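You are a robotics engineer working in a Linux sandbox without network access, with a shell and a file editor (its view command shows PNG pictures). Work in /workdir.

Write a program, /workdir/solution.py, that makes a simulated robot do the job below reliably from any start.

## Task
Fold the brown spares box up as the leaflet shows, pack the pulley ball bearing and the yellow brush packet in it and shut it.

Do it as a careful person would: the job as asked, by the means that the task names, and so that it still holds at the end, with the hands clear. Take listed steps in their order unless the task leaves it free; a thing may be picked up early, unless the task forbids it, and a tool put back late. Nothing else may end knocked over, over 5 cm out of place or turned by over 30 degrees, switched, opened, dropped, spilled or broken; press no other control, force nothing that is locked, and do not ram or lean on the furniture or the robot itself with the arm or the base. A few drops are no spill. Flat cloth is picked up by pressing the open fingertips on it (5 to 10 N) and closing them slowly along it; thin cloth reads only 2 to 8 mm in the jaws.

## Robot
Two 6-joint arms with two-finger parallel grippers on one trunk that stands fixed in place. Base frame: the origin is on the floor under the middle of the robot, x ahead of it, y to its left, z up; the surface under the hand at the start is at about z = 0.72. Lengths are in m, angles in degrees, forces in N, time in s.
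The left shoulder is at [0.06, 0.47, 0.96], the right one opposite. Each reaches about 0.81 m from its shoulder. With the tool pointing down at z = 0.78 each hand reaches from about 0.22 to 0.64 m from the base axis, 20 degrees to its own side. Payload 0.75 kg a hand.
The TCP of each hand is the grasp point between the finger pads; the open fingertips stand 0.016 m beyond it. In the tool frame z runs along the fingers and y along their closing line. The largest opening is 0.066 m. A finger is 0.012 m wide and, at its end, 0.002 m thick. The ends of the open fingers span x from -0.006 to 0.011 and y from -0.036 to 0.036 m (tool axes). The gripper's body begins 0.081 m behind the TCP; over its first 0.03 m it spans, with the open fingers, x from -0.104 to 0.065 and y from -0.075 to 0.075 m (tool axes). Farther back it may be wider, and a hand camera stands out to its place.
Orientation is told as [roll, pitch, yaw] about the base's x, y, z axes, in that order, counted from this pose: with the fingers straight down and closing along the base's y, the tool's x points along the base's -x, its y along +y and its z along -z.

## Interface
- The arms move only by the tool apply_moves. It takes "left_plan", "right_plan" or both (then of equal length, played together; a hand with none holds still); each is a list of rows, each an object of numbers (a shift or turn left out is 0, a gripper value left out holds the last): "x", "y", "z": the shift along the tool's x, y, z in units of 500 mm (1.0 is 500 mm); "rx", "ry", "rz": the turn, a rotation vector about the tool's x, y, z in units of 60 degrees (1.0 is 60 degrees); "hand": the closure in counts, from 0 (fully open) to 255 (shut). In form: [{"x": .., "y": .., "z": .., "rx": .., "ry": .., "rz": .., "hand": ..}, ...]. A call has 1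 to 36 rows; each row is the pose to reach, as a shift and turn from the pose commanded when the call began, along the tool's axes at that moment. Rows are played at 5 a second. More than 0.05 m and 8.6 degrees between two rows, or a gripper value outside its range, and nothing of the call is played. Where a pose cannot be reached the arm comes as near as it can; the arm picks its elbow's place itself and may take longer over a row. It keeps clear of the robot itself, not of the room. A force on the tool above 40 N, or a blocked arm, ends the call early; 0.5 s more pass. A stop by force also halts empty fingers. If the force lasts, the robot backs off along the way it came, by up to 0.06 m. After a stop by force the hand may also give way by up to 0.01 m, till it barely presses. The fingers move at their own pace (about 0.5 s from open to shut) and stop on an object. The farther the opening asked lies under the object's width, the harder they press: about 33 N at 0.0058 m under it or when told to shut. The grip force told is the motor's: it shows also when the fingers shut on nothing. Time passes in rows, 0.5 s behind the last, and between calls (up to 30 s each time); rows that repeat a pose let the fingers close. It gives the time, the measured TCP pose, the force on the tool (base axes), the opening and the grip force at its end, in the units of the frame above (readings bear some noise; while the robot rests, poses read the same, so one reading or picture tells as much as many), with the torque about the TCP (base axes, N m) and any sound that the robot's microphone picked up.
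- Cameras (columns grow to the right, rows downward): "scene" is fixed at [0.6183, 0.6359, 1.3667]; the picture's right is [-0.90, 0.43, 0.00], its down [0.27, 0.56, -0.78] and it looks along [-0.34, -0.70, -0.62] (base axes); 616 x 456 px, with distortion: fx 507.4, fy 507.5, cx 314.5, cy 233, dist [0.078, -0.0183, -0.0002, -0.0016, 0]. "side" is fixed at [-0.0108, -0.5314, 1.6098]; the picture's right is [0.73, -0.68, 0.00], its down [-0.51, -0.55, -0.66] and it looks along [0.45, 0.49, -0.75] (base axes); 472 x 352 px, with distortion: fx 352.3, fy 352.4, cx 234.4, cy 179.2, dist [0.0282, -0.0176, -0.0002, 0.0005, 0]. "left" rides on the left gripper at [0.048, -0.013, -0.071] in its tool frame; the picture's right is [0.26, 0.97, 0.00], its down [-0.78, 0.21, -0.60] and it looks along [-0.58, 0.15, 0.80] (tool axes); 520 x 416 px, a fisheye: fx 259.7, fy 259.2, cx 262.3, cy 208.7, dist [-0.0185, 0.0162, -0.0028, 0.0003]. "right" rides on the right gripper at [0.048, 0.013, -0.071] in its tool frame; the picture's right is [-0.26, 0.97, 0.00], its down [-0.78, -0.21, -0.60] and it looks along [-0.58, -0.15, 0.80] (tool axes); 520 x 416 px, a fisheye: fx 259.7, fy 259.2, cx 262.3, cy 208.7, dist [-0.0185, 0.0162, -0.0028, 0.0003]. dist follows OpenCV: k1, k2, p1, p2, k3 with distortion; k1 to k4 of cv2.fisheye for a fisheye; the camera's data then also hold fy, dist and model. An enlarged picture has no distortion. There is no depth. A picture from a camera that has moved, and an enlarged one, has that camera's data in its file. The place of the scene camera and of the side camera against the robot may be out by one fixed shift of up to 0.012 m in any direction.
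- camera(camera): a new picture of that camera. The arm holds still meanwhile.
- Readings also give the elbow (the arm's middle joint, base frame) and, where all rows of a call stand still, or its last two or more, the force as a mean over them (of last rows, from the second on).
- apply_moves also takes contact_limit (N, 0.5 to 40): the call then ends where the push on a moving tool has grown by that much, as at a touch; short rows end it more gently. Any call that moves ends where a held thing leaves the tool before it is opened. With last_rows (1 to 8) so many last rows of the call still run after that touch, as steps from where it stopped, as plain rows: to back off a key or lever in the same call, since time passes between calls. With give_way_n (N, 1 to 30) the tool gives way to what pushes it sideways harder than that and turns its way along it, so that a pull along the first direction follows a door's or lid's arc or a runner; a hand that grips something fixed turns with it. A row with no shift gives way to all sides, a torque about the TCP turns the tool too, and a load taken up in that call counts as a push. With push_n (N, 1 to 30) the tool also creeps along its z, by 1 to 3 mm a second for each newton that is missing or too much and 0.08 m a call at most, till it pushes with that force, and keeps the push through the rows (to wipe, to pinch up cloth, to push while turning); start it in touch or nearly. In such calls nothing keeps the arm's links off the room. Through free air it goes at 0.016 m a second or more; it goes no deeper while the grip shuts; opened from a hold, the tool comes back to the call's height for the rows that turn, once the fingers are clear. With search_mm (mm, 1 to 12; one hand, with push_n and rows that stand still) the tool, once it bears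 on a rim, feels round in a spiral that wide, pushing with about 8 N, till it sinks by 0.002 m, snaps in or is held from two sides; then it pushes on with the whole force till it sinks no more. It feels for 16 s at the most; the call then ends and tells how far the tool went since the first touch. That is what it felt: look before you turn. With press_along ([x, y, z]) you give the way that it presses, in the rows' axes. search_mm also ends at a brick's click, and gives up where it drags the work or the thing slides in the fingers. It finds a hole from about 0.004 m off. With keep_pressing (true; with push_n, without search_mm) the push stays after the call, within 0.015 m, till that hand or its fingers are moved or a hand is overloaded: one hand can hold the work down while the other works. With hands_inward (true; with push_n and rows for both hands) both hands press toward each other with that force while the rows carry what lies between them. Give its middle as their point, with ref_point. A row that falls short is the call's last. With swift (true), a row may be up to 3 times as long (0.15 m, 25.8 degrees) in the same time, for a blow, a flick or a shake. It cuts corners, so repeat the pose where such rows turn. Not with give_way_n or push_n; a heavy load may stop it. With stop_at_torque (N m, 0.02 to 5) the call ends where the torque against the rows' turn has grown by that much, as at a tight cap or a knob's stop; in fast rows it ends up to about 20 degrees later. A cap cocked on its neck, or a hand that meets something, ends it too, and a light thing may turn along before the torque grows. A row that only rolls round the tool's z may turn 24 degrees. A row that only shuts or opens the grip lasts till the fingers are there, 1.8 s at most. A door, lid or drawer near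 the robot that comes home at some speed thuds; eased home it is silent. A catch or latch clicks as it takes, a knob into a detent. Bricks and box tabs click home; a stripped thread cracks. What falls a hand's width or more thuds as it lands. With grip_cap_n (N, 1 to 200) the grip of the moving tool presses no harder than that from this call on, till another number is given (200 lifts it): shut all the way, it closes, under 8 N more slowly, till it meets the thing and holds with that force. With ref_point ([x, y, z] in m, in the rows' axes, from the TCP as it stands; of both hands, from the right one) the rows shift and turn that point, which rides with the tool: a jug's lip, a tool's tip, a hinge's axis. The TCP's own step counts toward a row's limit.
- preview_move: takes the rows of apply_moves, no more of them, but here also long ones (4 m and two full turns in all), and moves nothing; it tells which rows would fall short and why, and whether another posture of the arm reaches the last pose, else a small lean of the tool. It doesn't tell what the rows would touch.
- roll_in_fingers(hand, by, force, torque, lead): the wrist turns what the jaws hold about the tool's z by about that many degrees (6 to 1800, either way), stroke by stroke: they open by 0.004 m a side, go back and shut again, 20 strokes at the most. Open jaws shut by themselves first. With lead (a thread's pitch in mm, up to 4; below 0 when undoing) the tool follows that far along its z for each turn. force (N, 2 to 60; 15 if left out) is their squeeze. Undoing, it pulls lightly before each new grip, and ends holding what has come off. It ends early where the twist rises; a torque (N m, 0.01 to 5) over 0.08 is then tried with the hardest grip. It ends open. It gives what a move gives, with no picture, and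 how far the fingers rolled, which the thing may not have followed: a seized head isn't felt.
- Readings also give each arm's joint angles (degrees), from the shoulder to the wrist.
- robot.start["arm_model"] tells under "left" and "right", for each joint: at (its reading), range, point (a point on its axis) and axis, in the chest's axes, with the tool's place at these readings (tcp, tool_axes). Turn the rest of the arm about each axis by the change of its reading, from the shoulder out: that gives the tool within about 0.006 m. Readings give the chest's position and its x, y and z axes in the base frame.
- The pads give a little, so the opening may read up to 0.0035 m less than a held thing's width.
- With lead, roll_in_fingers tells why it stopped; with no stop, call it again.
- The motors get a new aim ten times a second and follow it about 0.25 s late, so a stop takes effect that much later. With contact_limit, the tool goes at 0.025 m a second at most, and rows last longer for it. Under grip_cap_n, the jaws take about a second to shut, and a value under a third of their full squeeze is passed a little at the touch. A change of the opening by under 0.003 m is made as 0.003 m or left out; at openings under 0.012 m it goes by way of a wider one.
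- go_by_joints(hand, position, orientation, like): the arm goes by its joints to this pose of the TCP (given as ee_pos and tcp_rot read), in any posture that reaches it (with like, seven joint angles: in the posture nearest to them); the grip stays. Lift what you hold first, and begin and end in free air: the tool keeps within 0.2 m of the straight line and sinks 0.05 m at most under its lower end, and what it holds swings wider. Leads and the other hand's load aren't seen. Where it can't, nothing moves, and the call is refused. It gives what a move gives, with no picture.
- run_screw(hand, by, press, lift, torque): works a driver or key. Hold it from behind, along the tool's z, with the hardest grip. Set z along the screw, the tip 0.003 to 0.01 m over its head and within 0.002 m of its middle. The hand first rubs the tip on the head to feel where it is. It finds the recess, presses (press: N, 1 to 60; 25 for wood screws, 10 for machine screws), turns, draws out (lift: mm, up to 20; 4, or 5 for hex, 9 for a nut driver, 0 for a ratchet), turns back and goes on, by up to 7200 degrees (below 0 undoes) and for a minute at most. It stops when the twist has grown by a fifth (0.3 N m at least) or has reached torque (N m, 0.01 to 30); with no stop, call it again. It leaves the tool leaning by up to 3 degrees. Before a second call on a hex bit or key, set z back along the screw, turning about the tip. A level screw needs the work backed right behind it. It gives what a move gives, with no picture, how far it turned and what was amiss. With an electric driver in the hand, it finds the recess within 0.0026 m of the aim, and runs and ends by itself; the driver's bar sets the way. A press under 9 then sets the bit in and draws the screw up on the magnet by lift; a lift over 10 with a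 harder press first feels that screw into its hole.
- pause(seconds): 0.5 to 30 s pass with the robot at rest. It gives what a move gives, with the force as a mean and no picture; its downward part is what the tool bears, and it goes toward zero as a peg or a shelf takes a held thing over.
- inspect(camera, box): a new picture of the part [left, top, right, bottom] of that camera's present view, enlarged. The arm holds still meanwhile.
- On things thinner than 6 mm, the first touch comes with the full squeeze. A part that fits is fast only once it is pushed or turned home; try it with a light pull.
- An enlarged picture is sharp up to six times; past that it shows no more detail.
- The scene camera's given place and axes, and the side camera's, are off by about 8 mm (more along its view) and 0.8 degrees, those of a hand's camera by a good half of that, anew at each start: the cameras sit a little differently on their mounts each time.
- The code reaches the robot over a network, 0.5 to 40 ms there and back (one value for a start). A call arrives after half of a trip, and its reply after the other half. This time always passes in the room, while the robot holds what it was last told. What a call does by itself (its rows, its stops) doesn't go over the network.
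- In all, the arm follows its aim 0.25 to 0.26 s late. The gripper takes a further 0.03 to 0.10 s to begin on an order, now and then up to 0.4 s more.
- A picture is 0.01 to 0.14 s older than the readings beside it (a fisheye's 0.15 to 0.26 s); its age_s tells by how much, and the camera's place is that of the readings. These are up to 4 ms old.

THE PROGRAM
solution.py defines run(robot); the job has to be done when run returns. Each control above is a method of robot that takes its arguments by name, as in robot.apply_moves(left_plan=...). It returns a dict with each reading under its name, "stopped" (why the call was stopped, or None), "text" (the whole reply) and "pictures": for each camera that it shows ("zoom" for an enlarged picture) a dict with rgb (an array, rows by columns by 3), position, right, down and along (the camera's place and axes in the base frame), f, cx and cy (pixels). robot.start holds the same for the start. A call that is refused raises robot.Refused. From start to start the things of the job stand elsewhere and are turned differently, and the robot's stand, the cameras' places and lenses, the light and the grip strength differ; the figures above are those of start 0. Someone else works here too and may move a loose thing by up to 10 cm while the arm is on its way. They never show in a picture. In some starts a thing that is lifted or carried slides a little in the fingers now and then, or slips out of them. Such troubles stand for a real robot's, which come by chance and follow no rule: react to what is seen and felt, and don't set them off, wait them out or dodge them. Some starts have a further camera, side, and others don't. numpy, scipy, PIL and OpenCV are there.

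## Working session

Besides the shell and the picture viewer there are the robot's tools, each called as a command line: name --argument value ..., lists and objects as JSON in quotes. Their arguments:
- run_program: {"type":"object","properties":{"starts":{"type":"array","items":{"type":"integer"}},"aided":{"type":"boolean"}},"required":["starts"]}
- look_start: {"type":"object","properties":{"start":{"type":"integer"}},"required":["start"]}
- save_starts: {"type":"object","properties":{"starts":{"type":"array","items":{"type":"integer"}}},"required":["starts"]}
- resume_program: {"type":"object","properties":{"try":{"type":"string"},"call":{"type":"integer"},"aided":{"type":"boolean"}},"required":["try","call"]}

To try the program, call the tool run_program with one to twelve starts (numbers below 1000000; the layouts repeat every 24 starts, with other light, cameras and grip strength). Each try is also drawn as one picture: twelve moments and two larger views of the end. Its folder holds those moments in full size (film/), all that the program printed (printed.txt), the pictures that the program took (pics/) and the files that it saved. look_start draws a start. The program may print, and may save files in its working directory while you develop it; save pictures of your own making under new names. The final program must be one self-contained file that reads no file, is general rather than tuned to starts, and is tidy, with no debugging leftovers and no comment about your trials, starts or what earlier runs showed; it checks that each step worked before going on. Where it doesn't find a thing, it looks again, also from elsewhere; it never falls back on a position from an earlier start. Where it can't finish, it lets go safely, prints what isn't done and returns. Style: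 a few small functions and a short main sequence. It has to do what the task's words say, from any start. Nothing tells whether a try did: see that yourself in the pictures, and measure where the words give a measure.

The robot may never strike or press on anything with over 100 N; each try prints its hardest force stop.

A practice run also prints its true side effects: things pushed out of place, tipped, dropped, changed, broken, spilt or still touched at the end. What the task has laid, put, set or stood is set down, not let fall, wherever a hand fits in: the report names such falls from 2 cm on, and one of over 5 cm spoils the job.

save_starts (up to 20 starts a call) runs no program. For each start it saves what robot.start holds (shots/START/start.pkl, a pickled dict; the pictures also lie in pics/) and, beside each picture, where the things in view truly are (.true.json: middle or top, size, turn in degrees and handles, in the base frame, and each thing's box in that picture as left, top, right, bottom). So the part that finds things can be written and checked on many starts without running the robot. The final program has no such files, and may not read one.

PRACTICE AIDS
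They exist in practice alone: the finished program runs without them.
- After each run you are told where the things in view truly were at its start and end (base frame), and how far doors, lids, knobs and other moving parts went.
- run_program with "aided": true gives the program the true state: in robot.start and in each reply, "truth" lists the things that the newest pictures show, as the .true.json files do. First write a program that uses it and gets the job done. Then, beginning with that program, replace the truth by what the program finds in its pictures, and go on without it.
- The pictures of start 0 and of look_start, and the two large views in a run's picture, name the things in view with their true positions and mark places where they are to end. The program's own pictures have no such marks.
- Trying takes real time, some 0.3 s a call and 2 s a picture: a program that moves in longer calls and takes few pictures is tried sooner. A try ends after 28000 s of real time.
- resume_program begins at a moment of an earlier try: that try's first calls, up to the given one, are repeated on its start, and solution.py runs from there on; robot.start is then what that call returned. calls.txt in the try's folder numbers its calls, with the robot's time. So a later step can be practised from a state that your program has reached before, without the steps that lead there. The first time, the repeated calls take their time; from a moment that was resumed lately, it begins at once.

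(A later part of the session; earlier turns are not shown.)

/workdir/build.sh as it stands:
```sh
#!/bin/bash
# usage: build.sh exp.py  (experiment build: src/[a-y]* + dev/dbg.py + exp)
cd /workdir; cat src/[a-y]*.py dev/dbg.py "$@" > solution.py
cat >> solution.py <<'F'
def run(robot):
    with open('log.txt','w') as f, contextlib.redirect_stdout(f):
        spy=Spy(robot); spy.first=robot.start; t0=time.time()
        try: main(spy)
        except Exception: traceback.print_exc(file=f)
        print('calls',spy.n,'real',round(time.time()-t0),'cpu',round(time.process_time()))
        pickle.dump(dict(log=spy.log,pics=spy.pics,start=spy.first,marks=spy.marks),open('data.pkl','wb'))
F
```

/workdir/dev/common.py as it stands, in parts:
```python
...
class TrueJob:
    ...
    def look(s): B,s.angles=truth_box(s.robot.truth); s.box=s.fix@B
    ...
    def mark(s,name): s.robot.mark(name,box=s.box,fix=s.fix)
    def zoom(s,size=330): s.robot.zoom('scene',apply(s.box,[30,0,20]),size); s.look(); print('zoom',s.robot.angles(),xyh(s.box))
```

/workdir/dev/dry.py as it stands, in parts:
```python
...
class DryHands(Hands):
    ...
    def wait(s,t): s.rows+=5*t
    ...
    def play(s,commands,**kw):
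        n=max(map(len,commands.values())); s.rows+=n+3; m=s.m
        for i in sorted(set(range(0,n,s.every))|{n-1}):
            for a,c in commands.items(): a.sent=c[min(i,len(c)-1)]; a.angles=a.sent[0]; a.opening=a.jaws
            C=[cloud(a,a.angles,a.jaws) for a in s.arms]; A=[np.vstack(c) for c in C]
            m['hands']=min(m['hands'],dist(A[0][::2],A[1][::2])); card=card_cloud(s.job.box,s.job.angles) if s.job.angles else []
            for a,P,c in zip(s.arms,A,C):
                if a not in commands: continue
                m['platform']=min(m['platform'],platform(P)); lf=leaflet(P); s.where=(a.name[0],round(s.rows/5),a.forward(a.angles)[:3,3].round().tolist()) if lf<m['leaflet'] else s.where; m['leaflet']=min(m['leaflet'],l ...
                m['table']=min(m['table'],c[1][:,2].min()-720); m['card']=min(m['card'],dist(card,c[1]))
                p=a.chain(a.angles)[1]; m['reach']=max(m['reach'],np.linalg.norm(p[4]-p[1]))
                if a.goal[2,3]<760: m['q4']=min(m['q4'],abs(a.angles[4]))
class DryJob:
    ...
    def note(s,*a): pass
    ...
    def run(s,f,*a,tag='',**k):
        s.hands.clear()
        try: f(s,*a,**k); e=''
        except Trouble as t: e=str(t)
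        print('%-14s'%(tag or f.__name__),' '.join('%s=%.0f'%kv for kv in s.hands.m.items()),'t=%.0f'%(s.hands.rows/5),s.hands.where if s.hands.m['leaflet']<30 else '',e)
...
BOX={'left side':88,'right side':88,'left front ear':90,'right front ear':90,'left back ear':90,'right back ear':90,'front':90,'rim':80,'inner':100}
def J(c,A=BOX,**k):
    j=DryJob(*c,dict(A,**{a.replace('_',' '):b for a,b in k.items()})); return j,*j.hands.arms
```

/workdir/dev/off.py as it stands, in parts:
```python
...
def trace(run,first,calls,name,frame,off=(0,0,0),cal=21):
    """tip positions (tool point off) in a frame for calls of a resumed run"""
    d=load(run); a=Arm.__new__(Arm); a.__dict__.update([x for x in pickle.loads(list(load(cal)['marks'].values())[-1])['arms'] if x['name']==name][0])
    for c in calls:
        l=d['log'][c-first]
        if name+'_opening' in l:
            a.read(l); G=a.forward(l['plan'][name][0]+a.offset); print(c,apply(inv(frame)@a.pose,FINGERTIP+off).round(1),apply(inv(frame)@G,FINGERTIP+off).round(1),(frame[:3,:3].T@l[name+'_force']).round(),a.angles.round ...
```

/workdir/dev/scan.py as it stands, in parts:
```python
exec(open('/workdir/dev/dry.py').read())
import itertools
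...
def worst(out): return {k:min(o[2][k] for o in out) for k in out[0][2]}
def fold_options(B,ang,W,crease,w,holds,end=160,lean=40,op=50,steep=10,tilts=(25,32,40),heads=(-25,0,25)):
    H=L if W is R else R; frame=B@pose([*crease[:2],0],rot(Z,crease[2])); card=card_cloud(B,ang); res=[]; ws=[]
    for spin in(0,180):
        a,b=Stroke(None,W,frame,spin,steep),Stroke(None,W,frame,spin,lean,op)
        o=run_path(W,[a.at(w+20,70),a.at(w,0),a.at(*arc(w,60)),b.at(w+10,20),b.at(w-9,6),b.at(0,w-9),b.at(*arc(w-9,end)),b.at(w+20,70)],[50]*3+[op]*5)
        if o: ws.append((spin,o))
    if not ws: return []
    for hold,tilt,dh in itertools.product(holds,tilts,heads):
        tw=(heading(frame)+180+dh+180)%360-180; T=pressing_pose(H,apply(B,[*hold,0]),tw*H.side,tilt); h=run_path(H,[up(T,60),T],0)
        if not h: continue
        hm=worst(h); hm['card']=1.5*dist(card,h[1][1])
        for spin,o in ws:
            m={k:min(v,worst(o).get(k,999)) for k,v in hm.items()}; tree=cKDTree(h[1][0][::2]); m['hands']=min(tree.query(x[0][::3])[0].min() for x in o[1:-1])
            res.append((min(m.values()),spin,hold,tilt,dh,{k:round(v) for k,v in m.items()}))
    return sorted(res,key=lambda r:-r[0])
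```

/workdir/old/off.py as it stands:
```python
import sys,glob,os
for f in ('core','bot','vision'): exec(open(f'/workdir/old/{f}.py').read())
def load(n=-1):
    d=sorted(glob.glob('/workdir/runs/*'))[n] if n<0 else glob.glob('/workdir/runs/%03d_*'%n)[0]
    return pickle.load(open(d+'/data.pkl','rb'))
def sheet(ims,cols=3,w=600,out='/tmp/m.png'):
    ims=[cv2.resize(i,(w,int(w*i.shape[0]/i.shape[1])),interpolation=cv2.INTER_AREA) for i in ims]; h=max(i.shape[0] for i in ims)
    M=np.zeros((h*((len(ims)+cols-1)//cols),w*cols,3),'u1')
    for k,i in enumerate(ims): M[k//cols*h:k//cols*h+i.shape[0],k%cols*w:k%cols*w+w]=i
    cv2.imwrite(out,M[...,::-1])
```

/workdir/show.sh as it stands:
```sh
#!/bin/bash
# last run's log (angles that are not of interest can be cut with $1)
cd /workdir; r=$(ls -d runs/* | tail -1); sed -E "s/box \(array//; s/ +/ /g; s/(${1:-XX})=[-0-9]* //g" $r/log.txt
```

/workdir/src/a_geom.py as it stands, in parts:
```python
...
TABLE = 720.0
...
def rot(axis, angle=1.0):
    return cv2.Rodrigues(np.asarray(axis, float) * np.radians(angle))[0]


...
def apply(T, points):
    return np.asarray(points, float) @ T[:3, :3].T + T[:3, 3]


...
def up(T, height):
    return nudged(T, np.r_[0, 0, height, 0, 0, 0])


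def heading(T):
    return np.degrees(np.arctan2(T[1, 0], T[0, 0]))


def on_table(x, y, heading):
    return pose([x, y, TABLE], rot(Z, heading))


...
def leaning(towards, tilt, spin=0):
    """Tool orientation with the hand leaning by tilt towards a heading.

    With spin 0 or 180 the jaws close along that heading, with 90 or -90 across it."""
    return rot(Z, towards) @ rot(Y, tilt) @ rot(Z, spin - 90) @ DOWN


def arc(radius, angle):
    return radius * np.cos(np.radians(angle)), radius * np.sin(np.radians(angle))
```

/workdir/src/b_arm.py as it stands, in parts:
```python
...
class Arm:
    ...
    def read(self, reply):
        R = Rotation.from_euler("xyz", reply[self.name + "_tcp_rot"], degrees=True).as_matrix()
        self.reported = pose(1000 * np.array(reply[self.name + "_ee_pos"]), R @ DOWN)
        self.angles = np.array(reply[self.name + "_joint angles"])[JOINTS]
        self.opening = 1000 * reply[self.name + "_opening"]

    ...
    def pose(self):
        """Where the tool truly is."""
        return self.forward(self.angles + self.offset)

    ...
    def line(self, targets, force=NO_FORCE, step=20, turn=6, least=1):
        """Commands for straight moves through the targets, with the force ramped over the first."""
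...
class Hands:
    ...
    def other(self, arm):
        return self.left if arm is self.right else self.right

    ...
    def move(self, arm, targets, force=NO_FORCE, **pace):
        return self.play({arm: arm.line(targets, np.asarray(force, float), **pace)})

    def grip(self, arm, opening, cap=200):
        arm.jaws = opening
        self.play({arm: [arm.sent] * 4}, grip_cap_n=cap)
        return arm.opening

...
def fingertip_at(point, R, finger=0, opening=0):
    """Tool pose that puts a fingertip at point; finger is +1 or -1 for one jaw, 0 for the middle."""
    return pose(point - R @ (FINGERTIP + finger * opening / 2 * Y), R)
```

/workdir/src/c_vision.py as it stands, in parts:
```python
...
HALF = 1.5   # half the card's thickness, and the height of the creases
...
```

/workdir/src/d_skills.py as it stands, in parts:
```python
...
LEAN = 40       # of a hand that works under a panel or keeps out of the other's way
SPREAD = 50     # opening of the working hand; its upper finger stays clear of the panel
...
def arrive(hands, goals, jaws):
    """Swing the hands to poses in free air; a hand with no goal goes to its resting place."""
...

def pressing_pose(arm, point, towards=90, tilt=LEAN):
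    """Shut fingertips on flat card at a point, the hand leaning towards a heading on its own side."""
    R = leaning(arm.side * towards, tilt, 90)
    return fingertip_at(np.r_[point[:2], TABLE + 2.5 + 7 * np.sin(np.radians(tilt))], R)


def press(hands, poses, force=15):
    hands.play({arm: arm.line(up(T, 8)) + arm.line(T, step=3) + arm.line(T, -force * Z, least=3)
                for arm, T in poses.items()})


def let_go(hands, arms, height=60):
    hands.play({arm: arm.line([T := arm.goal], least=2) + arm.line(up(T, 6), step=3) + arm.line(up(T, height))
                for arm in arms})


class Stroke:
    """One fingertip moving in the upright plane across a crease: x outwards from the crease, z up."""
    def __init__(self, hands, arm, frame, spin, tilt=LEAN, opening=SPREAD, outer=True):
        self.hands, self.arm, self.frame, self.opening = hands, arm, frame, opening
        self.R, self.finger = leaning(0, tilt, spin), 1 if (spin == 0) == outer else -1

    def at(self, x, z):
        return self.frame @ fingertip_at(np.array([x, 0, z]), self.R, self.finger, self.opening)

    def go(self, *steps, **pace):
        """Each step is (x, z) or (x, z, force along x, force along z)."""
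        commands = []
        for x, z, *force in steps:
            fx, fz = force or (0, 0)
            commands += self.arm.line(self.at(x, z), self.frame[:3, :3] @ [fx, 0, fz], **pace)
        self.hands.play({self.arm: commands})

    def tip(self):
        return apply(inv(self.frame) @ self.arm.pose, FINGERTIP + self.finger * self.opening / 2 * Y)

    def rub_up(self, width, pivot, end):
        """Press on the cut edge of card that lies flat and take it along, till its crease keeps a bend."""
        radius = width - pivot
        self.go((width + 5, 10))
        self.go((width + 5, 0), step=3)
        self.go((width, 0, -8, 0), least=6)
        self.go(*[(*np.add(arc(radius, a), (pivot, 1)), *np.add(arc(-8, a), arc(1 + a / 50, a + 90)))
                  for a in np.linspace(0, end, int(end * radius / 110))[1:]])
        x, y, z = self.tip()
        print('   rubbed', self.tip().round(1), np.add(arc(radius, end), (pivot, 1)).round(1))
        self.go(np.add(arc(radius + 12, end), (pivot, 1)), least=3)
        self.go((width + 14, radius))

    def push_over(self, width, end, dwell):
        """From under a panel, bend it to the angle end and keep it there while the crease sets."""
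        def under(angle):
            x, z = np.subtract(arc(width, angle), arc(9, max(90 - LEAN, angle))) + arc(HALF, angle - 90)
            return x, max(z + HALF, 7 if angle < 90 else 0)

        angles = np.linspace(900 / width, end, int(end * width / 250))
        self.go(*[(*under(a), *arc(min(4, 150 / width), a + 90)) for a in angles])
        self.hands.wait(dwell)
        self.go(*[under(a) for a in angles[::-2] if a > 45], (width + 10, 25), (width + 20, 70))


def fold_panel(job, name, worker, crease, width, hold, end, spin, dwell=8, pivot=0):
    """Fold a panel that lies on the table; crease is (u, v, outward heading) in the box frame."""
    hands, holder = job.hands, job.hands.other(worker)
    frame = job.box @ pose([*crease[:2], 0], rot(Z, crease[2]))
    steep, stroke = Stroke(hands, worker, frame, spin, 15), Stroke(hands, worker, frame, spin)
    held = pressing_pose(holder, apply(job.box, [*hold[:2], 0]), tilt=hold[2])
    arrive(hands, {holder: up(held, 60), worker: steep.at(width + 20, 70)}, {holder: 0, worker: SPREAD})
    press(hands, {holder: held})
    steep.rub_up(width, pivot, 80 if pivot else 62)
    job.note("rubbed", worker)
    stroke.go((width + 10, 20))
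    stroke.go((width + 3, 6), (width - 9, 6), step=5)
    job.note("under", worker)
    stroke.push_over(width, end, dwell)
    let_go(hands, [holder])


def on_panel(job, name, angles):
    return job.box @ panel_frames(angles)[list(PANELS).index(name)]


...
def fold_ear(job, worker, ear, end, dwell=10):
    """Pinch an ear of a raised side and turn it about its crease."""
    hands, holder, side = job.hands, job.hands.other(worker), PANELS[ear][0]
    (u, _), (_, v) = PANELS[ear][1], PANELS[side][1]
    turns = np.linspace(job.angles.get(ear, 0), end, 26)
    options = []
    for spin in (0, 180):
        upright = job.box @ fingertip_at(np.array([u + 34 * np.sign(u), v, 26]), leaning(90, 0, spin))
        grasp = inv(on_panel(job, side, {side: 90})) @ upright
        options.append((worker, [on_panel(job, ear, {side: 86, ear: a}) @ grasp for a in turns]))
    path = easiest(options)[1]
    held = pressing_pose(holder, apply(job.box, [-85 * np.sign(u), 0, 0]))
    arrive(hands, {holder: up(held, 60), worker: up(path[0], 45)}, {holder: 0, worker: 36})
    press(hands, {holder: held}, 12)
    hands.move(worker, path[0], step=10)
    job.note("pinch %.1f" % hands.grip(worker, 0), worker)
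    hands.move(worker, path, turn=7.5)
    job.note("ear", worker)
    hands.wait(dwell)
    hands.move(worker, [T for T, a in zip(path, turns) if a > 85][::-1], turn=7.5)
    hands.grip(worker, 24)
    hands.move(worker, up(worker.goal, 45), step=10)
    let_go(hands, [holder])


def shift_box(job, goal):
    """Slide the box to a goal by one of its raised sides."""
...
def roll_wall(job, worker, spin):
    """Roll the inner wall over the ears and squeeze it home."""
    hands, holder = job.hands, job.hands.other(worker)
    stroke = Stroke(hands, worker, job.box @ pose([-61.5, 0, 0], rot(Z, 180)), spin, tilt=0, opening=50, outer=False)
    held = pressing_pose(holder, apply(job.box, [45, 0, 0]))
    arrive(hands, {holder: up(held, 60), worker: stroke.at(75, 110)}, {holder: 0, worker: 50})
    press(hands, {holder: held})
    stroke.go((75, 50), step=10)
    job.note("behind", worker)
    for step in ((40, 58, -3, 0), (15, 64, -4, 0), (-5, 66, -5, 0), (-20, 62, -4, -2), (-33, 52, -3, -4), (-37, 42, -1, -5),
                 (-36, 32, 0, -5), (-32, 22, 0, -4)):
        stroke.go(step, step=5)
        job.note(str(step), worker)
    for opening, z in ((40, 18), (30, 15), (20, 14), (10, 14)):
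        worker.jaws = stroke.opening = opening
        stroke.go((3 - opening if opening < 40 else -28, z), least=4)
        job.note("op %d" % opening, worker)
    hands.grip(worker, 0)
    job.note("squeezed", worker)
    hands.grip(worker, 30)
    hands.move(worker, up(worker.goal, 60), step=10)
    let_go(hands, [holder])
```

```bash
cd /workdir; python3 - <<'F'
s=open('src/d_skills.py').read()
old=s[s.index("    def rub_up("):s.index("def on_panel(")]
new='''    def rub_up(self, width, pivot, end):
        """Press on the cut edge of card that lies flat and take it along, till its crease keeps a bend."""
        radius, push = width - pivot, 10 if pivot == 0 else 8
        rise = np.r_[1:7, 8:np.radians(end) * radius:2]
        for _ in range(5):
            self.go((width + 6, 12))
            self.go((width + 5, 0), (width + 5, 0, 0, -4), step=3, least=2)
            self.go((width, 0, -push, -2), least=6)
            foot = np.array([pivot, min(self.tip()[2], 2)])
            for angles in np.split(np.degrees(rise / radius), [3, 6, 11, 16]):
                steps = [(*(foot + arc(radius, a)), *np.add(arc(-push, a), arc(1 + a / 50, a + 90))) for a in angles]
                self.go(*steps)
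                slipped = np.linalg.norm(self.tip() - [steps[-1][0], 0, steps[-1][1]]) > 14 if steps else False
                if slipped:
                    break
            print('   rubbed', slipped, angles[-1:].round(), self.tip().round(1), np.round(steps[-1:], 1))
            self.go(foot + arc(radius + 12, max(angles, default=end)) + (0, 5), least=3)
            self.go((width + 14, radius))
            if not slipped:
                return

    def push_over(self, width, end, dwell):
        """From behind a panel's raised edge, bend it to the angle end and keep it there while the crease sets."""
        def behind(angle):
            x, z = np.subtract(arc(width, angle), arc(9, max(90 - self.tilt, angle))) + arc(HALF, angle - 90)
            return x, max(z + HALF, 6 if angle < 90 else 0)

        angles = np.linspace(800 / width, end, int(end * width / 250))
        self.go((width + 10, 20))
        self.go((width + 3, 6), step=5)
        self.go(*[(*behind(a), *np.add(arc(min(4, 150 / width), a + 90), arc(-3 * (a < 55), a))) for a in angles])
        self.hands.wait(dwell)
        self.go(*[behind(a) for a in angles[::-2] if a > 45], (width + 10, 25), (width + 20, 70))


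def fold_panel(job, name, worker, crease, width, hold, end, spin, dwell=8, pivot=0):
    """Fold a panel that lies on the table; crease is (u, v, outward heading) in the box frame."""
    hands, holder = job.hands, job.hands.other(worker)
    frame = job.box @ pose([*crease[:2], 0], rot(Z, crease[2]))
    steep, stroke = Stroke(hands, worker, frame, spin, 10), Stroke(hands, worker, frame, spin, 25)
    held = pressing_pose(apply(job.box, [*hold[:2], 0]), heading(frame) + 180, hold[2])
    arrive(hands, {holder: up(held, 60), worker: steep.at(width + 20, 70)}, {holder: 0, worker: SPREAD})
    press(hands, {holder: held})
    steep.rub_up(width, pivot, 85 if pivot else 62)
    job.note("rubbed", worker)
    stroke.push_over(width, end, dwell)
    let_go(hands, [holder])


'''
s=s.replace(old,new)
s=s.replace('''def pressing_pose(arm, point, towards=90, tilt=LEAN):
    """Shut fingertips on flat card at a point, the hand leaning towards a heading on its own side."""
    R = leaning(arm.side * towards, tilt, 90)
''','''def pressing_pose(point, towards, tilt=LEAN):
    """Shut fingertips on flat card at a point, the hand leaning towards a heading."""
    R = leaning(towards, tilt, 90)
''')
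s=s.replace("pressing_pose(holder, apply(job.box, [-85 * np.sign(u), 0, 0]))","pressing_pose(apply(job.box, [-85 * np.sign(u), 0, 0]), 90 * holder.side)")
s=s.replace("pressing_pose(holder, apply(job.box, [45, 0, 0]))","pressing_pose(apply(job.box, [45, 0, 0]), heading(job.box))")
s=s.replace("self.hands, self.arm, self.frame, self.opening = hands, arm, frame, opening","self.hands, self.arm, self.frame, self.tilt, self.opening = hands, arm, frame, tilt, opening")
s=s.replace('''        self.hands.play({self.arm: commands})

    def tip''','''        self.hands.play({self.arm: commands})

    def tip''')
open('src/d_skills.py','w').write(s)
s=open('dev/scan.py').read()
s=s.replace("pressing_pose(H,apply(B,[*hold,0]),tw*H.side,tilt)","pressing_pose(apply(B,[*hold,0]),tw,tilt)").replace("lean=40,op","lean=25,op")
open('dev/scan.py','w').write(s)
s=open('dev/dry.py').read()
s=s.replace("        n=max(map(len,commands.values()));","        if not any(commands.values()): return\n        n=max(map(len,commands.values()));")
open('dev/dry.py','w').write(s)
F
cat > /tmp/s1.py <<'F'
exec(open('/workdir/dev/dry.py').read())
for c in((275,80,-12),):
    j,L,R=J(c); j.run(fold_panel,'right wing',R,(168,-77,-90),31.6,(160,40,30),160,0,tag='rw')
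    j.angles['right wing']=95; j.run(fold_panel,'left wing',L,(168,77,90),31.6,(160,-20,32),160,0,tag='lw')
for c in((350,-30,90),(335,-30,90)):
  for sp,hold in((0,(125,0,25)),(180,(125,0,25)),(0,(115,0,25)),(0,(112,0,22))):
    j,L,R=J(c); j.run(fold_panel,'flap',L,(213.5,0,0),31,hold,168,sp,tag='flap%d'%sp)
F
python3 /tmp/s1.py | grep -v rubbed
```

```text
rw             hands=45 platform=94 leaflet=35 limit=17 q4=30 reach=545 table=46 card=54 t=42  
lw             hands=31 platform=114 leaflet=46 limit=16 q4=28 reach=517 table=41 card=46 t=46  
flap0          hands=10 platform=85 leaflet=32 limit=10 q4=26 reach=555 table=60 card=25 t=42  
flap180        hands=19 platform=36 leaflet=32 limit=10 q4=28 reach=555 table=60 card=25 t=22  the left arm cannot reach [348. 209. 765.]
flap0          hands=18 platform=85 leaflet=31 limit=12 q4=26 reach=547 table=60 card=20 t=42  
flap0          hands=15 platform=85 leaflet=29 limit=11 q4=26 reach=553 table=68 card=27 t=41 ('r', 4, [411.0, -115.0, 915.0]) 
flap0          hands=10 platform=70 leaflet=35 limit=12 q4=24 reach=548 table=60 card=25 t=42  
flap180        hands=19 platform=21 leaflet=35 limit=12 q4=27 reach=548 table=60 card=25 t=22  the left arm cannot reach [333. 209. 765.]
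flap0          hands=18 platform=70 leaflet=34 limit=14 q4=24 reach=539 table=60 card=20 t=42  
flap0          hands=15 platform=70 leaflet=33 limit=13 q4=24 reach=545 table=68 card=27 t=41  
```

```bash
cd /workdir; cat > /tmp/s1.py <<'F'
exec(open('/workdir/dev/scan.py').read())
for c in ((335,-30,90),(335,0,90),(320,-20,80)):
  for vw,vh in((20,-25),(-20,25),(0,35)):
    B=on_table(*c); r=fold_options(B,dict(BOX,**{'right wing':95,'left wing':95}),L,(213.5,vw,0),31,[(120,vh),(130,vh)],end=168,heads=(0,),tilts=(22,28))
    if r: print(c,vw,r[0][1:])
F
time python3 /tmp/s1.py | tr -d "'{}"
```

```text
(335, -30, 90) 20 (0, (120, -25), 28, 0, leaf: 145, plat: 62, lim: 23, q4: 28, reach: 51, card: 21, hands: 28)
(335, -30, 90) -20 (0, (120, 25), 28, 0, leaf: 173, plat: 45, lim: 33, q4: 36, reach: 77, card: 21, hands: 17)
(335, -30, 90) 0 (0, (120, 35), 28, 0, leaf: 184, plat: 35, lim: 34, q4: 32, reach: 82, card: 21, hands: 17)
(335, 0, 90) 20 (0, (120, -25), 28, 0, leaf: 171, plat: 62, lim: 11, q4: 28, reach: 26, card: 21, hands: 28)
(335, 0, 90) -20 (0, (120, 25), 28, 0, leaf: 189, plat: 45, lim: 23, q4: 36, reach: 51, card: 21, hands: 17)
(335, 0, 90) 0 (0, (120, 35), 28, 0, leaf: 205, plat: 35, lim: 24, q4: 32, reach: 55, card: 21, hands: 17)
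(320, -20, 80) 20 (0, (120, -25), 28, 0, leaf: 164, plat: 81, lim: 24, q4: 42, reach: 54, card: 21, hands: 28)
(320, -20, 80) -20 (0, (120, 25), 28, 0, leaf: 149, plat: 38, lim: 30, q4: 44, reach: 70, card: 21, hands: 17)
(320, -20, 80) 0 (0, (120, 35), 28, 0, leaf: 169, plat: 28, lim: 31, q4: 42, reach: 73, card: 21, hands: 17)
real	0m4.946s
user	0m4.655s
sys	0m0.134s
```

```bash
cd /workdir; cat > dev/e15.py <<'F'
def pack(job,arm,name,v,yaw):
    h=job.hands; t=job.robot.truth[name]; p=apply(job.fix,np.array(t['centre'])*1000)
    y0=0 if yaw is None else (t['yaw']+90)%180-90
    at=lambda p,z,y: fingertip_at(np.array([p[0],p[1],TABLE+z]),leaning(y+90,0,0))
    g=apply(job.box,[3,v,0]); y1=(heading(job.box)+(90 if yaw is None else 0)+90)%180-90
    if yaw is not None: y1=min((y1,y1-180,y1+180),key=lambda y:abs(y-y0))
    arrive(h,{arm:at(p,60,y0)},{arm:66}); h.move(arm,at(p,4,y0),step=10); print('grip',h.grip(arm,0,cap=20),y0,y1)
    h.move(arm,[at(p,53,y0),at(g,53,y1)],step=20); h.move(arm,at(g,7,y1),step=6); job.note('packed',arm); h.grip(arm,min(66,arm.opening+14)); h.move(arm,at(g,70,y1))
def main(robot):
    job=TrueJob(robot,32,'s3'); h=hands=job.hands; L,R=h.arms
    shift_box(job,on_table(275,80,-12)); job.zoom()
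    fold_panel(job,'right wing',R,(168,-77,-90),31.6,(160,40,30),160,0); job.look(); job.note('rw',R)
    fold_panel(job,'left wing',L,(168,77,90),31.6,(160,-20,32),160,0); job.look(); job.note('lw',L)
    shift_box(job,on_table(335,-25,85)); job.zoom()
    fold_panel(job,'flap',L,(213.5,20,0),31,(120,-28,28),168,0); job.look(); job.note('flap',L)
    job.mark('flap')
    pack(job,L,'pulley ball bearing',35,None); pack(job,R,'yellow brush packet',-35,0)
    arrive(h,{},{}); job.zoom(); job.mark('packed')
F
./build.sh dev/common.py dev/e15.py
```

```text
(no output)
```

resume_program --try "032_start3" --call 223 --aided true

```text
start 3: the program ran to its end; ended at 805 s after 177 calls; force stops 0; side effects: none; picture: runs/033_start3/film.png
truly, at the start (base frame, m): brown spares box middle [0.324, -0.033, 0.721], turned -92.0 degrees; pulley ball bearing middle [0.393, 0.183, 0.731], turned 169.0 degrees; brown spares box inside top [0.325, -0.033, 0.723], turned -92.0 degrees; yellow brush packet middle [0.416, -0.233, 0.731], turned -55.0 degrees; brown spares box right back ear middle [0.401, -0.136, 0.721], turned to 0.0 degrees (shut 90.0, open 0.0); brown spares box right side middle [0.32, -0.134, 0.721], turned to 0.0 degrees (shut 90.0, open 0.0); brown spares box right lid wing middle [0.48, -0.129, 0.721], turned to 0.0 degrees (shut 90.0, open 0.0); brown spares box left side middle [0.327, 0.068, 0.721], turned to 0.0 degrees (shut 90.0, open 0.0); brown spares box right front ear middle [0.238, -0.131, 0.721], turned to -0.0 degrees (shut 90.0, open 0.0); brown spares box left back ear middle [0.407, 0.065, 0.721], turned to 0.0 degrees (shut 90.0, open 0.0); brown spares box back wall middle [0.405, -0.035, 0.721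], turned to -0.0 degrees (shut 90.0, open 0.0); brown spares box left front ear middle [0.244, 0.071, 0.721], turned to -0.0 degrees (shut 90.0, open 0.0); brown spares box lid middle [0.481, -0.038, 0.721], turned to -0.0 degrees (shut 90.0, open 0.0); brown spares box left lid wing middle [0.486, 0.053, 0.721], turned to 0.0 degrees (shut 90.0, open 0.0); brown spares box front wall middle [0.242, -0.03, 0.721], turned to -0.0 degrees (shut 90.0, open 0.0); brown spares box wall top middle [0.219, -0.03, 0.721], turned to -0.0 degrees (shut 90.0, open 0.0)
truly, at the end (base frame, m): brown spares box middle [0.35, -0.026, 0.721], turned -1.0 degrees; pulley ball bearing middle [0.317, -0.024, 0.734], turned 168.0 degrees; brown spares box inside top [0.35, -0.025, 0.723], turned -1.0 degrees; yellow brush packet middle [0.383, -0.023, 0.734], turned -91.0 degrees; brown spares box lid flap middle [0.353, 0.202, 0.722], turned to 0.5 degrees (shut 90.0, open 0.0); brown spares box right lid wing middle [0.427, 0.132, 0.736], turned to 98.5 degrees (shut 90.0, open 0.0); brown spares box wall top middle [0.349, -0.085, 0.761], turned to 80.2 degrees (shut 90.0, open 0.0); brown spares box lid middle [0.352, 0.131, 0.722], turned to 0.0 degrees (shut 90.0, open 0.0); leaflet middle [0.635, -0.406, 0.853], turned -93.0 degrees; brown spares box left lid wing middle [0.261, 0.134, 0.722], turned to 0.2 degrees (shut 90.0, open 0.0); brown spares box front wall middle [0.349, -0.088, 0.741], turned to 89.3 degrees (shut 90.0, open 0.0); brown spares box inner wall middle [0.349, -0.081, 0.742], turned to 98.6 degrees (shut 90.0, open 0.0); brown spares box left front ear middle [0.292, -0.084, 0.741], turned to 89.5 degrees (shut 90.0, open 0.0); brown spares box back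 wall middle [0.351, 0.055, 0.722], turned to 0.0 degrees (shut 90.0, open 0.0); brown spares box left back ear middle [0.291, 0.034, 0.741], turned to 87.2 degrees (shut 90.0, open 0.0); brown spares box right back ear middle [0.41, 0.031, 0.741], turned to 90.1 degrees (shut 90.0, open 0.0)
truly, parts that move: brown spares box right back ear turns from 90 (shut) to 0 (open) degrees: 0 at the start, 0 to 90.3 on the way, 90.1 at the end; brown spares box right side turns from 90 (shut) to 0 (open) degrees: 0 at the start, 0 to 89.8 on the way, 89.7 at the end; brown spares box right lid wing turns from 90 (shut) to 0 (open) degrees: 0 at the start, 0 to 166 on the way, 98.5 at the end; brown spares box left side turns from 90 (shut) to 0 (open) degrees: 0 at the start, 0 to 89.5 on the way, 89.2 at the end; brown spares box right front ear turns from 90 (shut) to 0 (open) degrees: -0 at the start, -0 to 89.5 on the way, 89.5 at the end; brown spares box left back ear turns from 90 (shut) to 0 (open) degrees: 0 at the start, 0 to 87.3 on the way, 87.2 at the end; brown spares box back wall turns from 90 (shut) to 0 (open) degrees: -0 at the start, -0.2 to 0.2 on the way, 0 at the end; brown spares box left front ear turns from 90 (shut) to 0 (open) degrees: -0 at the start, -0 to 89.5 on the way, 89.5 at the end
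```

```bash
cd /workdir; ./show.sh 'LBE|RBE|LFE|RFE|front|rim|inner'
```

```text
#226 pinch 1.7 l err [ 0.9 0.3 -1.4] F [ 5. -3. 6.] op 1.7 LS=89 RS=90 ([275., 42., 0.]), 0)
zoom LS=90 RS=90 [274.2 80.7 -11.8]
 rubbed True [47.] [ 4.1 -26.2 22.4] [[21.5 24.6 -8.2 -6. ]]
 rubbed True [47.] [ 2.6 -28.9 21.3] [[21.5 24.1 -8.2 -6. ]]
 rubbed True [62.] [24.2 -2.1 17.9] [[15. 29.7 -6.7 -7.7]]
 rubbed False [62.] [14.2 -7.4 20.4] [[15. 29.2 -6.7 -7.7]]
#270 rubbed r err [ 1.3 -0.3 -3.9] F [ 8. 14. -6.] op 50.5 LS=90 RS=90 RW=27 ([281., 84., -12.]), 0)
#276 rw r err [-1.4 -0.7 -1. ] F [ 6. 10. -7.] op 50.5 LS=89 RS=90 RW=99 ([282., 84., -12.]), 0)
 rubbed True [47.] [-20. 24.9 17.5] [[21.5 22.7 -8.2 -6. ]]
 rubbed True [47.] [-19.8 25.5 17.5] [[21.5 23.2 -8.2 -6. ]]
 rubbed True [29.] [13.4 7.6 9.8] [[27.6 15.4 -9.5 -3.5]]
 rubbed True [47.] [-22.3 25. 18.9] [[21.5 23.2 -8.2 -6. ]]
 rubbed True [47.] [-20.2 24.8 17.5] [[21.5 23.2 -8.2 -6. ]]
#323 rubbed l err [ 1.6 2.2 -2.2] F [15. -6. -6.] op 50.2 LS=89 RS=90 RW=99 ([281., 83., -12.]), 0)
#329 lw l err [-0.3 1. -1.5] F [10. -3. -5.] op 50.2 LS=89 RS=90 RW=98 ([281., 83., -12.]), 0)
#332 pinch 1.9 r err [-1.2 0.3 -0.9] F [1. 1. 6.] op 1.9 LS=89 RS=90 RW=98 ([281., 84., -12.]), 0)
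zoom LS=89 RS=90 RW=98 [336.5 -22.1 85.2]
 rubbed True [30.] [ 2.7 12.1 17. ] [[27. 15.5 -9.5 -3.6]]
 rubbed True [30.] [ 2.9 12.7 15.7] [[27. 15. -9.5 -3.6]]
 rubbed True [30.] [ 2.5 12.3 16.6] [[27. 15.1 -9.5 -3.6]]
 rubbed True [30.] [ 3.3 12.3 17.2] [[27. 15.5 -9.5 -3.6]]
 rubbed True [30.] [ 3.2 13. 15.7] [[27. 15.2 -9.5 -3.6]]
#378 rubbed l err [ 0.2 -1.5 0.2] F [-6. -8. -8.] op 50.2 flap=0 LS=89 RS=90 RW=98 ([349., -28., 89.]), 0)
#384 flap l err [-0.8 0.1 1.5] F [-4. -7. -6.] op 50.2 flap=0 LS=89 RS=90 RW=98 ([350., -26., 89.]), 0)
MARK flap call 384
grip 50.9 0 -0.7870390233247804
#389 packed l err [-1.2 1.7 -0.8] F [5. 3. 2.] op 50.9 flap=0 LS=89 RS=90 RW=98 ([350., -26., 89.]), 0)
grip 37.0 -54.0 -90.78703902332478
#396 packed r err [-1.8 1.1 -1.3] F [-11. 7. 5.] op 37.0 flap=0 LS=89 RS=90 RW=98 ([350., -26., 89.]), 0)
zoom flap=0 LS=89 RS=90 RW=98 [346.6 -26. 89.2]
MARK packed call 400
calls 400 real 392 cpu 7
```

```bash
cd /workdir; cat > dev/e16.py <<'F'
def main(robot):
    job=TrueJob(robot,33,'packed'); h=hands=job.hands; L,R=h.arms
    w=31; name='flap'; W,H=L,R
    frame=job.box@pose([213.5,20,0]); held=pressing_pose(apply(job.box,[125,-28,0]),heading(frame)+180,25)
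    arrive(h,{H:up(held,60),W:Stroke(h,W,frame,0,15).at(w+20,70)},{H:0,W:50}); press(h,{H:held},18)
    for tilt,push,across in ((10,9,1),(25,9,1),(40,9,1),(40,9,4),(10,9,4)):
        s=Stroke(h,W,frame,0,tilt); print('trial',tilt,push,across); ref=[]
        def say():
            job.look(); a=job.angles[name]; t=s.tip(); p=rot(Y,a)@(t-[0,0,1.5])-[w,0,0]; ref.append(p); f=frame[:3,:3].T@robot.last['left_force']
            print('  z%.1f a%.1f rel %.1f %.1f y%.0f F %.0f %.0f'%(t[2],a,p[0],p[2],p[1],f[0],f[2]),end=';'); return p[0]<ref[0][0]-5
        s.go((w+6,12)); s.go((w+5,0),(w+5,0,0,-4),step=3,least=2); print(' table',s.tip()[2].round(1),end='')
        s.go((w,0,-push,-2),least=6); say()
        for z in (3,6,8,10,12,14):
            a=np.degrees(z/w); s.go((*arc(w,a),*np.add(arc(-push,a),arc(across,a+90))),least=2)
            if say(): break
        s.go((w+8,20),least=3); print()
    s.go((w+20,70)); let_go(h,[H])
F
./build.sh dev/common.py dev/e16.py; grep -n -A22 "def rub\|def lift" dev/e7.py dev/e6.py | cut -c1-220 | head -50
```

```text
(no output)
```

resume_program --try "033_start3" --call 400 --aided true

```text
start 3: the program ran to its end; ended at 838 s after 23 calls; force stops 1, the hardest at 40 N; side effects: spares box lid is still touched; picture: runs/034_start3/film.png
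truly, at the start (base frame, m): brown spares box middle [0.324, -0.033, 0.721], turned -92.0 degrees; pulley ball bearing middle [0.393, 0.183, 0.731], turned 169.0 degrees; brown spares box inside top [0.325, -0.033, 0.723], turned -92.0 degrees; yellow brush packet middle [0.416, -0.233, 0.731], turned -55.0 degrees; brown spares box right back ear middle [0.401, -0.136, 0.721], turned to 0.0 degrees (shut 90.0, open 0.0); brown spares box right side middle [0.32, -0.134, 0.721], turned to 0.0 degrees (shut 90.0, open 0.0); brown spares box right lid wing middle [0.48, -0.129, 0.721], turned to 0.0 degrees (shut 90.0, open 0.0); brown spares box left side middle [0.327, 0.068, 0.721], turned to 0.0 degrees (shut 90.0, open 0.0); brown spares box right front ear middle [0.238, -0.131, 0.721], turned to -0.0 degrees (shut 90.0, open 0.0); brown spares box left back ear middle [0.407, 0.065, 0.721], turned to 0.0 degrees (shut 90.0, open 0.0); brown spares box back wall middle [0.405, -0.035, 0.721], turned to -0.0 degrees (shut 90.0, open 0.0); brown spares box left front ear middle [0.244, 0.071, 0.721], turned to -0.0 degrees (shut 90.0, open 0.0); brown spares box lid middle [0.481, -0.038, 0.721], turned to -0.0 degrees (shut 90.0, open 0.0); brown spares box left lid wing middle [0.486, 0.053, 0.721], turned to 0.0 degrees (shut 90.0, open 0.0); brown spares box front wall middle [0.242, -0.03, 0.721], turned to -0.0 degrees (shut 90.0, open 0.0); brown spares box wall top middle [0.219, -0.03, 0.721], turned to -0.0 degrees (shut 90.0, open 0.0)
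truly, at the end (base frame, m): brown spares box middle [0.352, -0.028, 0.722], turned 0.0 degrees; pulley ball bearing middle [0.319, -0.026, 0.734], turned 169.0 degrees; brown spares box inside top [0.352, -0.026, 0.723], turned 0.0 degrees; yellow brush packet middle [0.386, -0.024, 0.734], turned -90.0 degrees; brown spares box lid flap middle [0.351, 0.201, 0.722], turned to 1.1 degrees (shut 90.0, open 0.0); brown spares box lid middle [0.351, 0.129, 0.721], turned to 0.1 degrees (shut 90.0, open 0.0); brown spares box back wall middle [0.352, 0.053, 0.721], turned to -0.0 degrees (shut 90.0, open 0.0); brown spares box right lid wing middle [0.426, 0.132, 0.736], turned to 98.4 degrees (shut 90.0, open 0.0); brown spares box right back ear middle [0.411, 0.031, 0.741], turned to 90.1 degrees (shut 90.0, open 0.0); brown spares box left back ear middle [0.292, 0.031, 0.741], turned to 87.1 degrees (shut 90.0, open 0.0); brown spares box left lid wing middle [0.26, 0.131, 0.722], turned to 0.2 degrees (shut 90.0, open 0.0); brown spares box right side middle [0.434, -0.028, 0.741], turned to 89.7 degrees (shut 90.0, open 0.0); brown spares box left side middle [0.27, -0.028, 0.741], turned to 89.2 degrees (shut 90.0, open 0.0); brown spares box inner wall middle [0.352, -0.083, 0.742], turned to 98.6 degrees (shut 90.0, open 0.0); brown spares box right front ear middle [0.41, -0.086, 0.741], turned to 89.5 degrees (shut 90.0, open 0.0); brown spares box wall top middle [0.352, -0.087, 0.761], turned to 80.2 degrees (shut 90.0, open 0.0)
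truly, parts that move: brown spares box right back ear turns from 90 (shut) to 0 (open) degrees: 0 at the start, 0 to 90.3 on the way, 90.1 at the end; brown spares box right side turns from 90 (shut) to 0 (open) degrees: 0 at the start, 0 to 89.8 on the way, 89.7 at the end; brown spares box right lid wing turns from 90 (shut) to 0 (open) degrees: 0 at the start, 0 to 166 on the way, 98.4 at the end; brown spares box left side turns from 90 (shut) to 0 (open) degrees: 0 at the start, 0 to 89.5 on the way, 89.2 at the end; brown spares box right front ear turns from 90 (shut) to 0 (open) degrees: -0 at the start, -0 to 89.5 on the way, 89.5 at the end; brown spares box left back ear turns from 90 (shut) to 0 (open) degrees: 0 at the start, 0 to 87.3 on the way, 87.1 at the end; brown spares box back wall turns from 90 (shut) to 0 (open) degrees: -0 at the start, -0.2 to 0.2 on the way, -0 at the end; brown spares box left front ear turns from 90 (shut) to 0 (open) degrees: -0 at the start, -0 to -0 on the way, -0 at the end
```

```bash
cd /workdir; ./show.sh 'LBE|RBE|LFE|RFE|front|rim|inner'
```

```text
trial 10 9 1
 table -0.1 z-0.2 a0.4 rel -1.8 -1.9 y0 F 14 11; z1.7 a3.5 rel -2.1 -1.6 y1 F 8 -9; z3.6 a7.0 rel -2.4 -1.4 y2 F 9 -11; z4.9 a9.5 rel -2.7 -1.3 y2 F 9 -12; z6.1 a11.6 rel -2.6 -1.1 y2 F 9 -11; z7.4 a14.3 rel -3.0 -1.0 y2 F 7 -12; z15.5 a0.5 rel -22.6 13.9 y12 F 0 -8;
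trial 25 9 1
 table 0.2 z0.9 a0.5 rel -2.3 -0.9 y-0 F 18 14; z2.5 a3.2 rel -2.6 -0.6 y-0 F 9 -9; z4.2 a7.7 rel -2.6 -1.1 y0 F 9 -10; z6.6 a11.4 rel -3.0 -0.4 y1 F 10 -10; z11.8 a1.1 rel -20.1 10.1 y12 F 1 -6;
trial 40 9 1
 table 0.4 * call 423 stopped stopped in row 6 (left hand): the force on the tool passed its limit at 40 N (the readings are from after the stop); the commanded pose is now the measured one
Traceback (most recent call last):
 File "solution.py", line 795, in run
 try: main(spy)
 ~~~~^^^^^
 File "solution.py", line 786, in main
 s.go((w,0,-push,-2),least=6); say()
 ~~~~^^^^^^^^^^^^^^^^^^^^^^^^
 File "solution.py", line 559, in go
 self.hands.play({self.arm: commands})
 ~~~~~~~~~~~~~~~^^^^^^^^^^^^^^^^^^^^^^
 File "solution.py", line 288, in play
 raise Trouble(stopped)
<run_path>.Trouble: stopped in row 6 (left hand): the force on the tool passed its limit at 40 N (the readings are from after the stop); the commanded pose is now the measured one
calls 423 real 33 cpu 1
```

```bash
cd /workdir; python3 - <<'F'
exec(open('dev/off.py').read())
trace(33,223,range(264,276),'right',on_table(274.2,80.7,-11.8)@pose([168,-77,0],rot(Z,-90)),(0,25,0))
trace(33,223,range(325,328),'left',on_table(274.2,80.7,-11.8)@pose([168,77,0],rot(Z,90)),(0,25,0))
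F
cat dev/e7.py | cut -c1-240 | head -30
```

```text
264 [26.9 -3.8  2.3] [31.4 -0.   4.4] [ 5.  5. -6.] [  48.   53.   68.   10.   49. -125.]
265 [24.2 -3.5  9. ] [31.  -0.   7.3] [ 5.  6. -5.] [  48.   52.   68.   10.   49. -125.]
266 [21.2 -4.1 15.3] [27.6 -0.  16.7] [ 6.  3. -8.] [  48.   52.   67.    9.   51. -125.]
267 [16.5 -7.1 20.7] [21.5 -0.  24.5] [19. -7.  5.] [  49.   52.   65.    9.   53. -124.]
268 [14.1 -7.4 20.4] [15.  -0.  29.2] [20. -7.  5.] [  49.   53.   63.    9.   54. -124.]
269 [20.6  0.7 42.3] [20.7 -0.  44.7] [-15.   9.  -6.] [  48.   50.   64.    9.   56. -124.]
270 [45.9  1.3 27.9] [45.6 -0.  31.6] [-14.   8.  -6.] [  47.   48.   73.   10.   51. -127.]
271 [42.2  1.  18. ] [41.6 -0.  20. ] [-11.   8.  -7.] [  44.   43.   88.   30.   30. -147.]
272 [34.5  0.9  5.8] [34.6 -0.   6. ] [ 7. -6.  4.] [  44.   45.   86.   30.   30. -147.]
273 [-22.   -2.7  10. ] [-20.7  -0.   10.6] [10. -7.  7.] [  48.   52.   70.   24.   37. -137.]
274 [-22.8  -2.3  10.1] [-20.7  -0.   10.6] [ 7. -3.  6.] [  48.   52.   70.   24.   37. -137.]
275 [52.3 -1.3 68.3] [51.6 -0.  70. ] [-9.  7. -6.] [  43.   35.   90.   27.   35. -143.]
325 [39.3 -3.7  5. ] [38.4 -3.2  6. ] [ 4. 10.  4.] [29. 46. 84. 35. 46. -4.]
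326 [-23.8   3.    5.4] [-16.9  -3.2  10.6] [ 5. 12.  4.] [36. 49. 77. 33. 47.  4.]
327 [-24.5   1.9   5.9] [-16.9  -3.2  10.6] [2. 7. 3.] [36. 49. 77. 33. 47.  4.]
def arrive(h,goals): h.play({a:a.swing(a.posture(T)) for a,T in goals.items()})
def up(T,d): return nudged(T,np.r_[0,0,d,0,0,0])
def hold_pose(box,uv,towards,tilt=35,spin=90): return box@fingertip_at(np.array([*uv,3+7*np.sin(np.radians(tilt))]),leaning(towards,tilt,spin))
def press(h,Ts,f=15): h.play({a:a.line([up(T,8)])+a.line(up(T,-0.5),step=3)+a.line(up(T,-0.5),-f*Z,least=3) for a,T in Ts.items()})
def release(h,arms,d=60):
    h.play({a:(lambda T:a.line(T,least=2)+a.line(up(T,6),step=3)+a.line(up(T,d)))(a.goal) for a in arms})
def main(robot):
    h,m=resume(robot,13,'cal'); box=m['box']; L,R=h.arms
    for n in('pulley ball bearing','yellow brush packet'): print(robot.truth[n])
    fix=box@inv(truth_box(robot.truth)[0]); now=lambda: fix@truth_box(robot.truth)[0]
    # one hand, open jaws, upright
    R.jaws=66; T=now()@fingertip_at(np.array([0,0,3.]),leaning(0,0,0))
    arrive(h,{R:up(T,50)}); press(h,{R:T},8); robot.state(R,'pressed')
    T=nudged(T,np.r_[30,0,0,0,0,0]); h.move(R,T,-8*Z,step=5); robot.state(R,'x+30')
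    T=nudged(T,np.r_[0,-20,0,0,0,0]); h.move(R,T,-8*Z,step=5); robot.state(R,'y-20')
    T=nudged(T,np.r_[0,0,0,0,0,20]); h.move(R,T,-8*Z,turn=3); robot.state(R,'turn 20'); print(R.angles+R.offset-R.goal_q)
    release(h,[R]); robot.state(R,'free'); h.play({R:R.swing(PARK)})
    # two hands
    for goal in((370,0,25),(380,0,55),(380,0,90),(380,0,45),(360,0,0)):
        B=now(); G=on_table(*goal); L.jaws=R.jaws=0
        pts={R:np.array([-20,0,7.]),L:np.array([150,30,7.])}; Rs={R:leaning(-100,35,90),L:leaning(100,35,90)}
        at=lambda a,B: fingertip_at(apply(B,pts[a]),Rs[a])
        arrive(h,{a:up(at(a,B),30) for a in pts}); press(h,{a:at(a,B) for a in pts},7)
        d=gap(B,G); n=int(max(np.linalg.norm(d[:3])/8,abs(d[5])/3))+1
        h.play({a:sum((a.line(up(at(a,nudged(B,d*k/n)),-.5),-7*Z) for k in range(1,n+1)),[]) for a in pts})
        for a in pts: robot.state(a,str(goal))
        release(h,pts,30); print(xyh(now()))
```

```bash
cd /workdir
python3 - <<'F'
s=open('src/d_skills.py').read()
old=s[s.index("    def go(self, *steps"):s.index("    def tip(self)")]
new='''    def go(self, *steps, **pace):
        """Each step is (x, z) or (x, z, force along x, force along z); a pressing other hand braces against it."""
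        holder = self.hands.other(self.arm)
        commands = {self.arm: [], holder: []}
        for x, z, *force in steps:
            fx, fz = force or (0, 0)
            rows = self.arm.line(self.at(x, z), self.frame[:3, :3] @ [fx, 0, fz], **pace)
            brace = holder.force[2] * Z - fx / 2 * self.frame[:3, 0] * (holder.force[2] < 0)
            commands[self.arm] += rows
            commands[holder] += holder.line(holder.goal, brace, least=len(rows))
        self.hands.play(commands)

'''
s=s.replace(old,new)
old=s[s.index("    def rub_up("):s.index("    def push_over(")]
new='''    def rub_up(self, width, pivot, end):
        """Press on the cut edge of card that lies flat and take it along, till its crease keeps a bend."""
        radius, push = width - pivot, 8 if pivot else 16
        for _ in range(5):
            self.go((width + 6, 12))
            self.go((width + 5, 0), (width + 5, 0, 0, -4), step=3, least=2)
            foot = np.array([pivot, min(self.tip()[2], 2)])
            self.go((width + 5, foot[1]), (width, foot[1], -8, 0), least=4)
            steps = [(*(foot + arc(radius, a)), *np.add(arc(-min(push, 8 + a), a), arc(min(3, 1 + a / 5), a + 90)))
                     for a in np.degrees(np.r_[1:4, 4:np.radians(end) * radius:2] / radius)]
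            self.go(*steps)
            miss = np.linalg.norm(self.tip() - [steps[-1][0], 0, steps[-1][1]])
            print('   rubbed', foot, self.tip().round(1), np.round(steps[-1], 1), self.hands.robot.angles())
            self.go(foot + arc(radius + 12, end), least=3)
            self.go((width + 14, radius))
            if miss < 14:
                return

'''
s=s.replace(old,new)
s=s.replace("Stroke(hands, worker, frame, spin, 10), Stroke","Stroke(hands, worker, frame, spin, 15, 26), Stroke")
s=s.replace("{holder: 0, worker: SPREAD})\n    press(hands, {holder: held})\n    steep","{holder: 0, worker: steep.opening})\n    press(hands, {holder: held}, 18)\n    steep")
s=s.replace("        self.go((width + 10, 20))\n","        self.arm.jaws = self.opening\n        self.go((width + 10, 20), least=3)\n")
open('src/d_skills.py','w').write(s)
F
cat > dev/e16.py <<'F'
def main(robot):
    job=TrueJob(robot,33,'packed'); h=hands=job.hands; L,R=h.arms
    fold_panel(job,'flap',L,(213.5,20,0),31,(120,-28,28),168,0); job.look(); job.note('flap',L)
    shift_box(job,on_table(275,80,-12)); job.zoom()
    fold_panel(job,'left wing',L,(168,77,90),31.6,(160,-20,32),155,0); job.look(); job.note('lw',L)
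    shift_box(job,on_table(335,-25,85)); arrive(h,{},{}); job.zoom(); job.mark('packed')
F
./build.sh dev/common.py dev/e16.py
```

```text
(no output)
```

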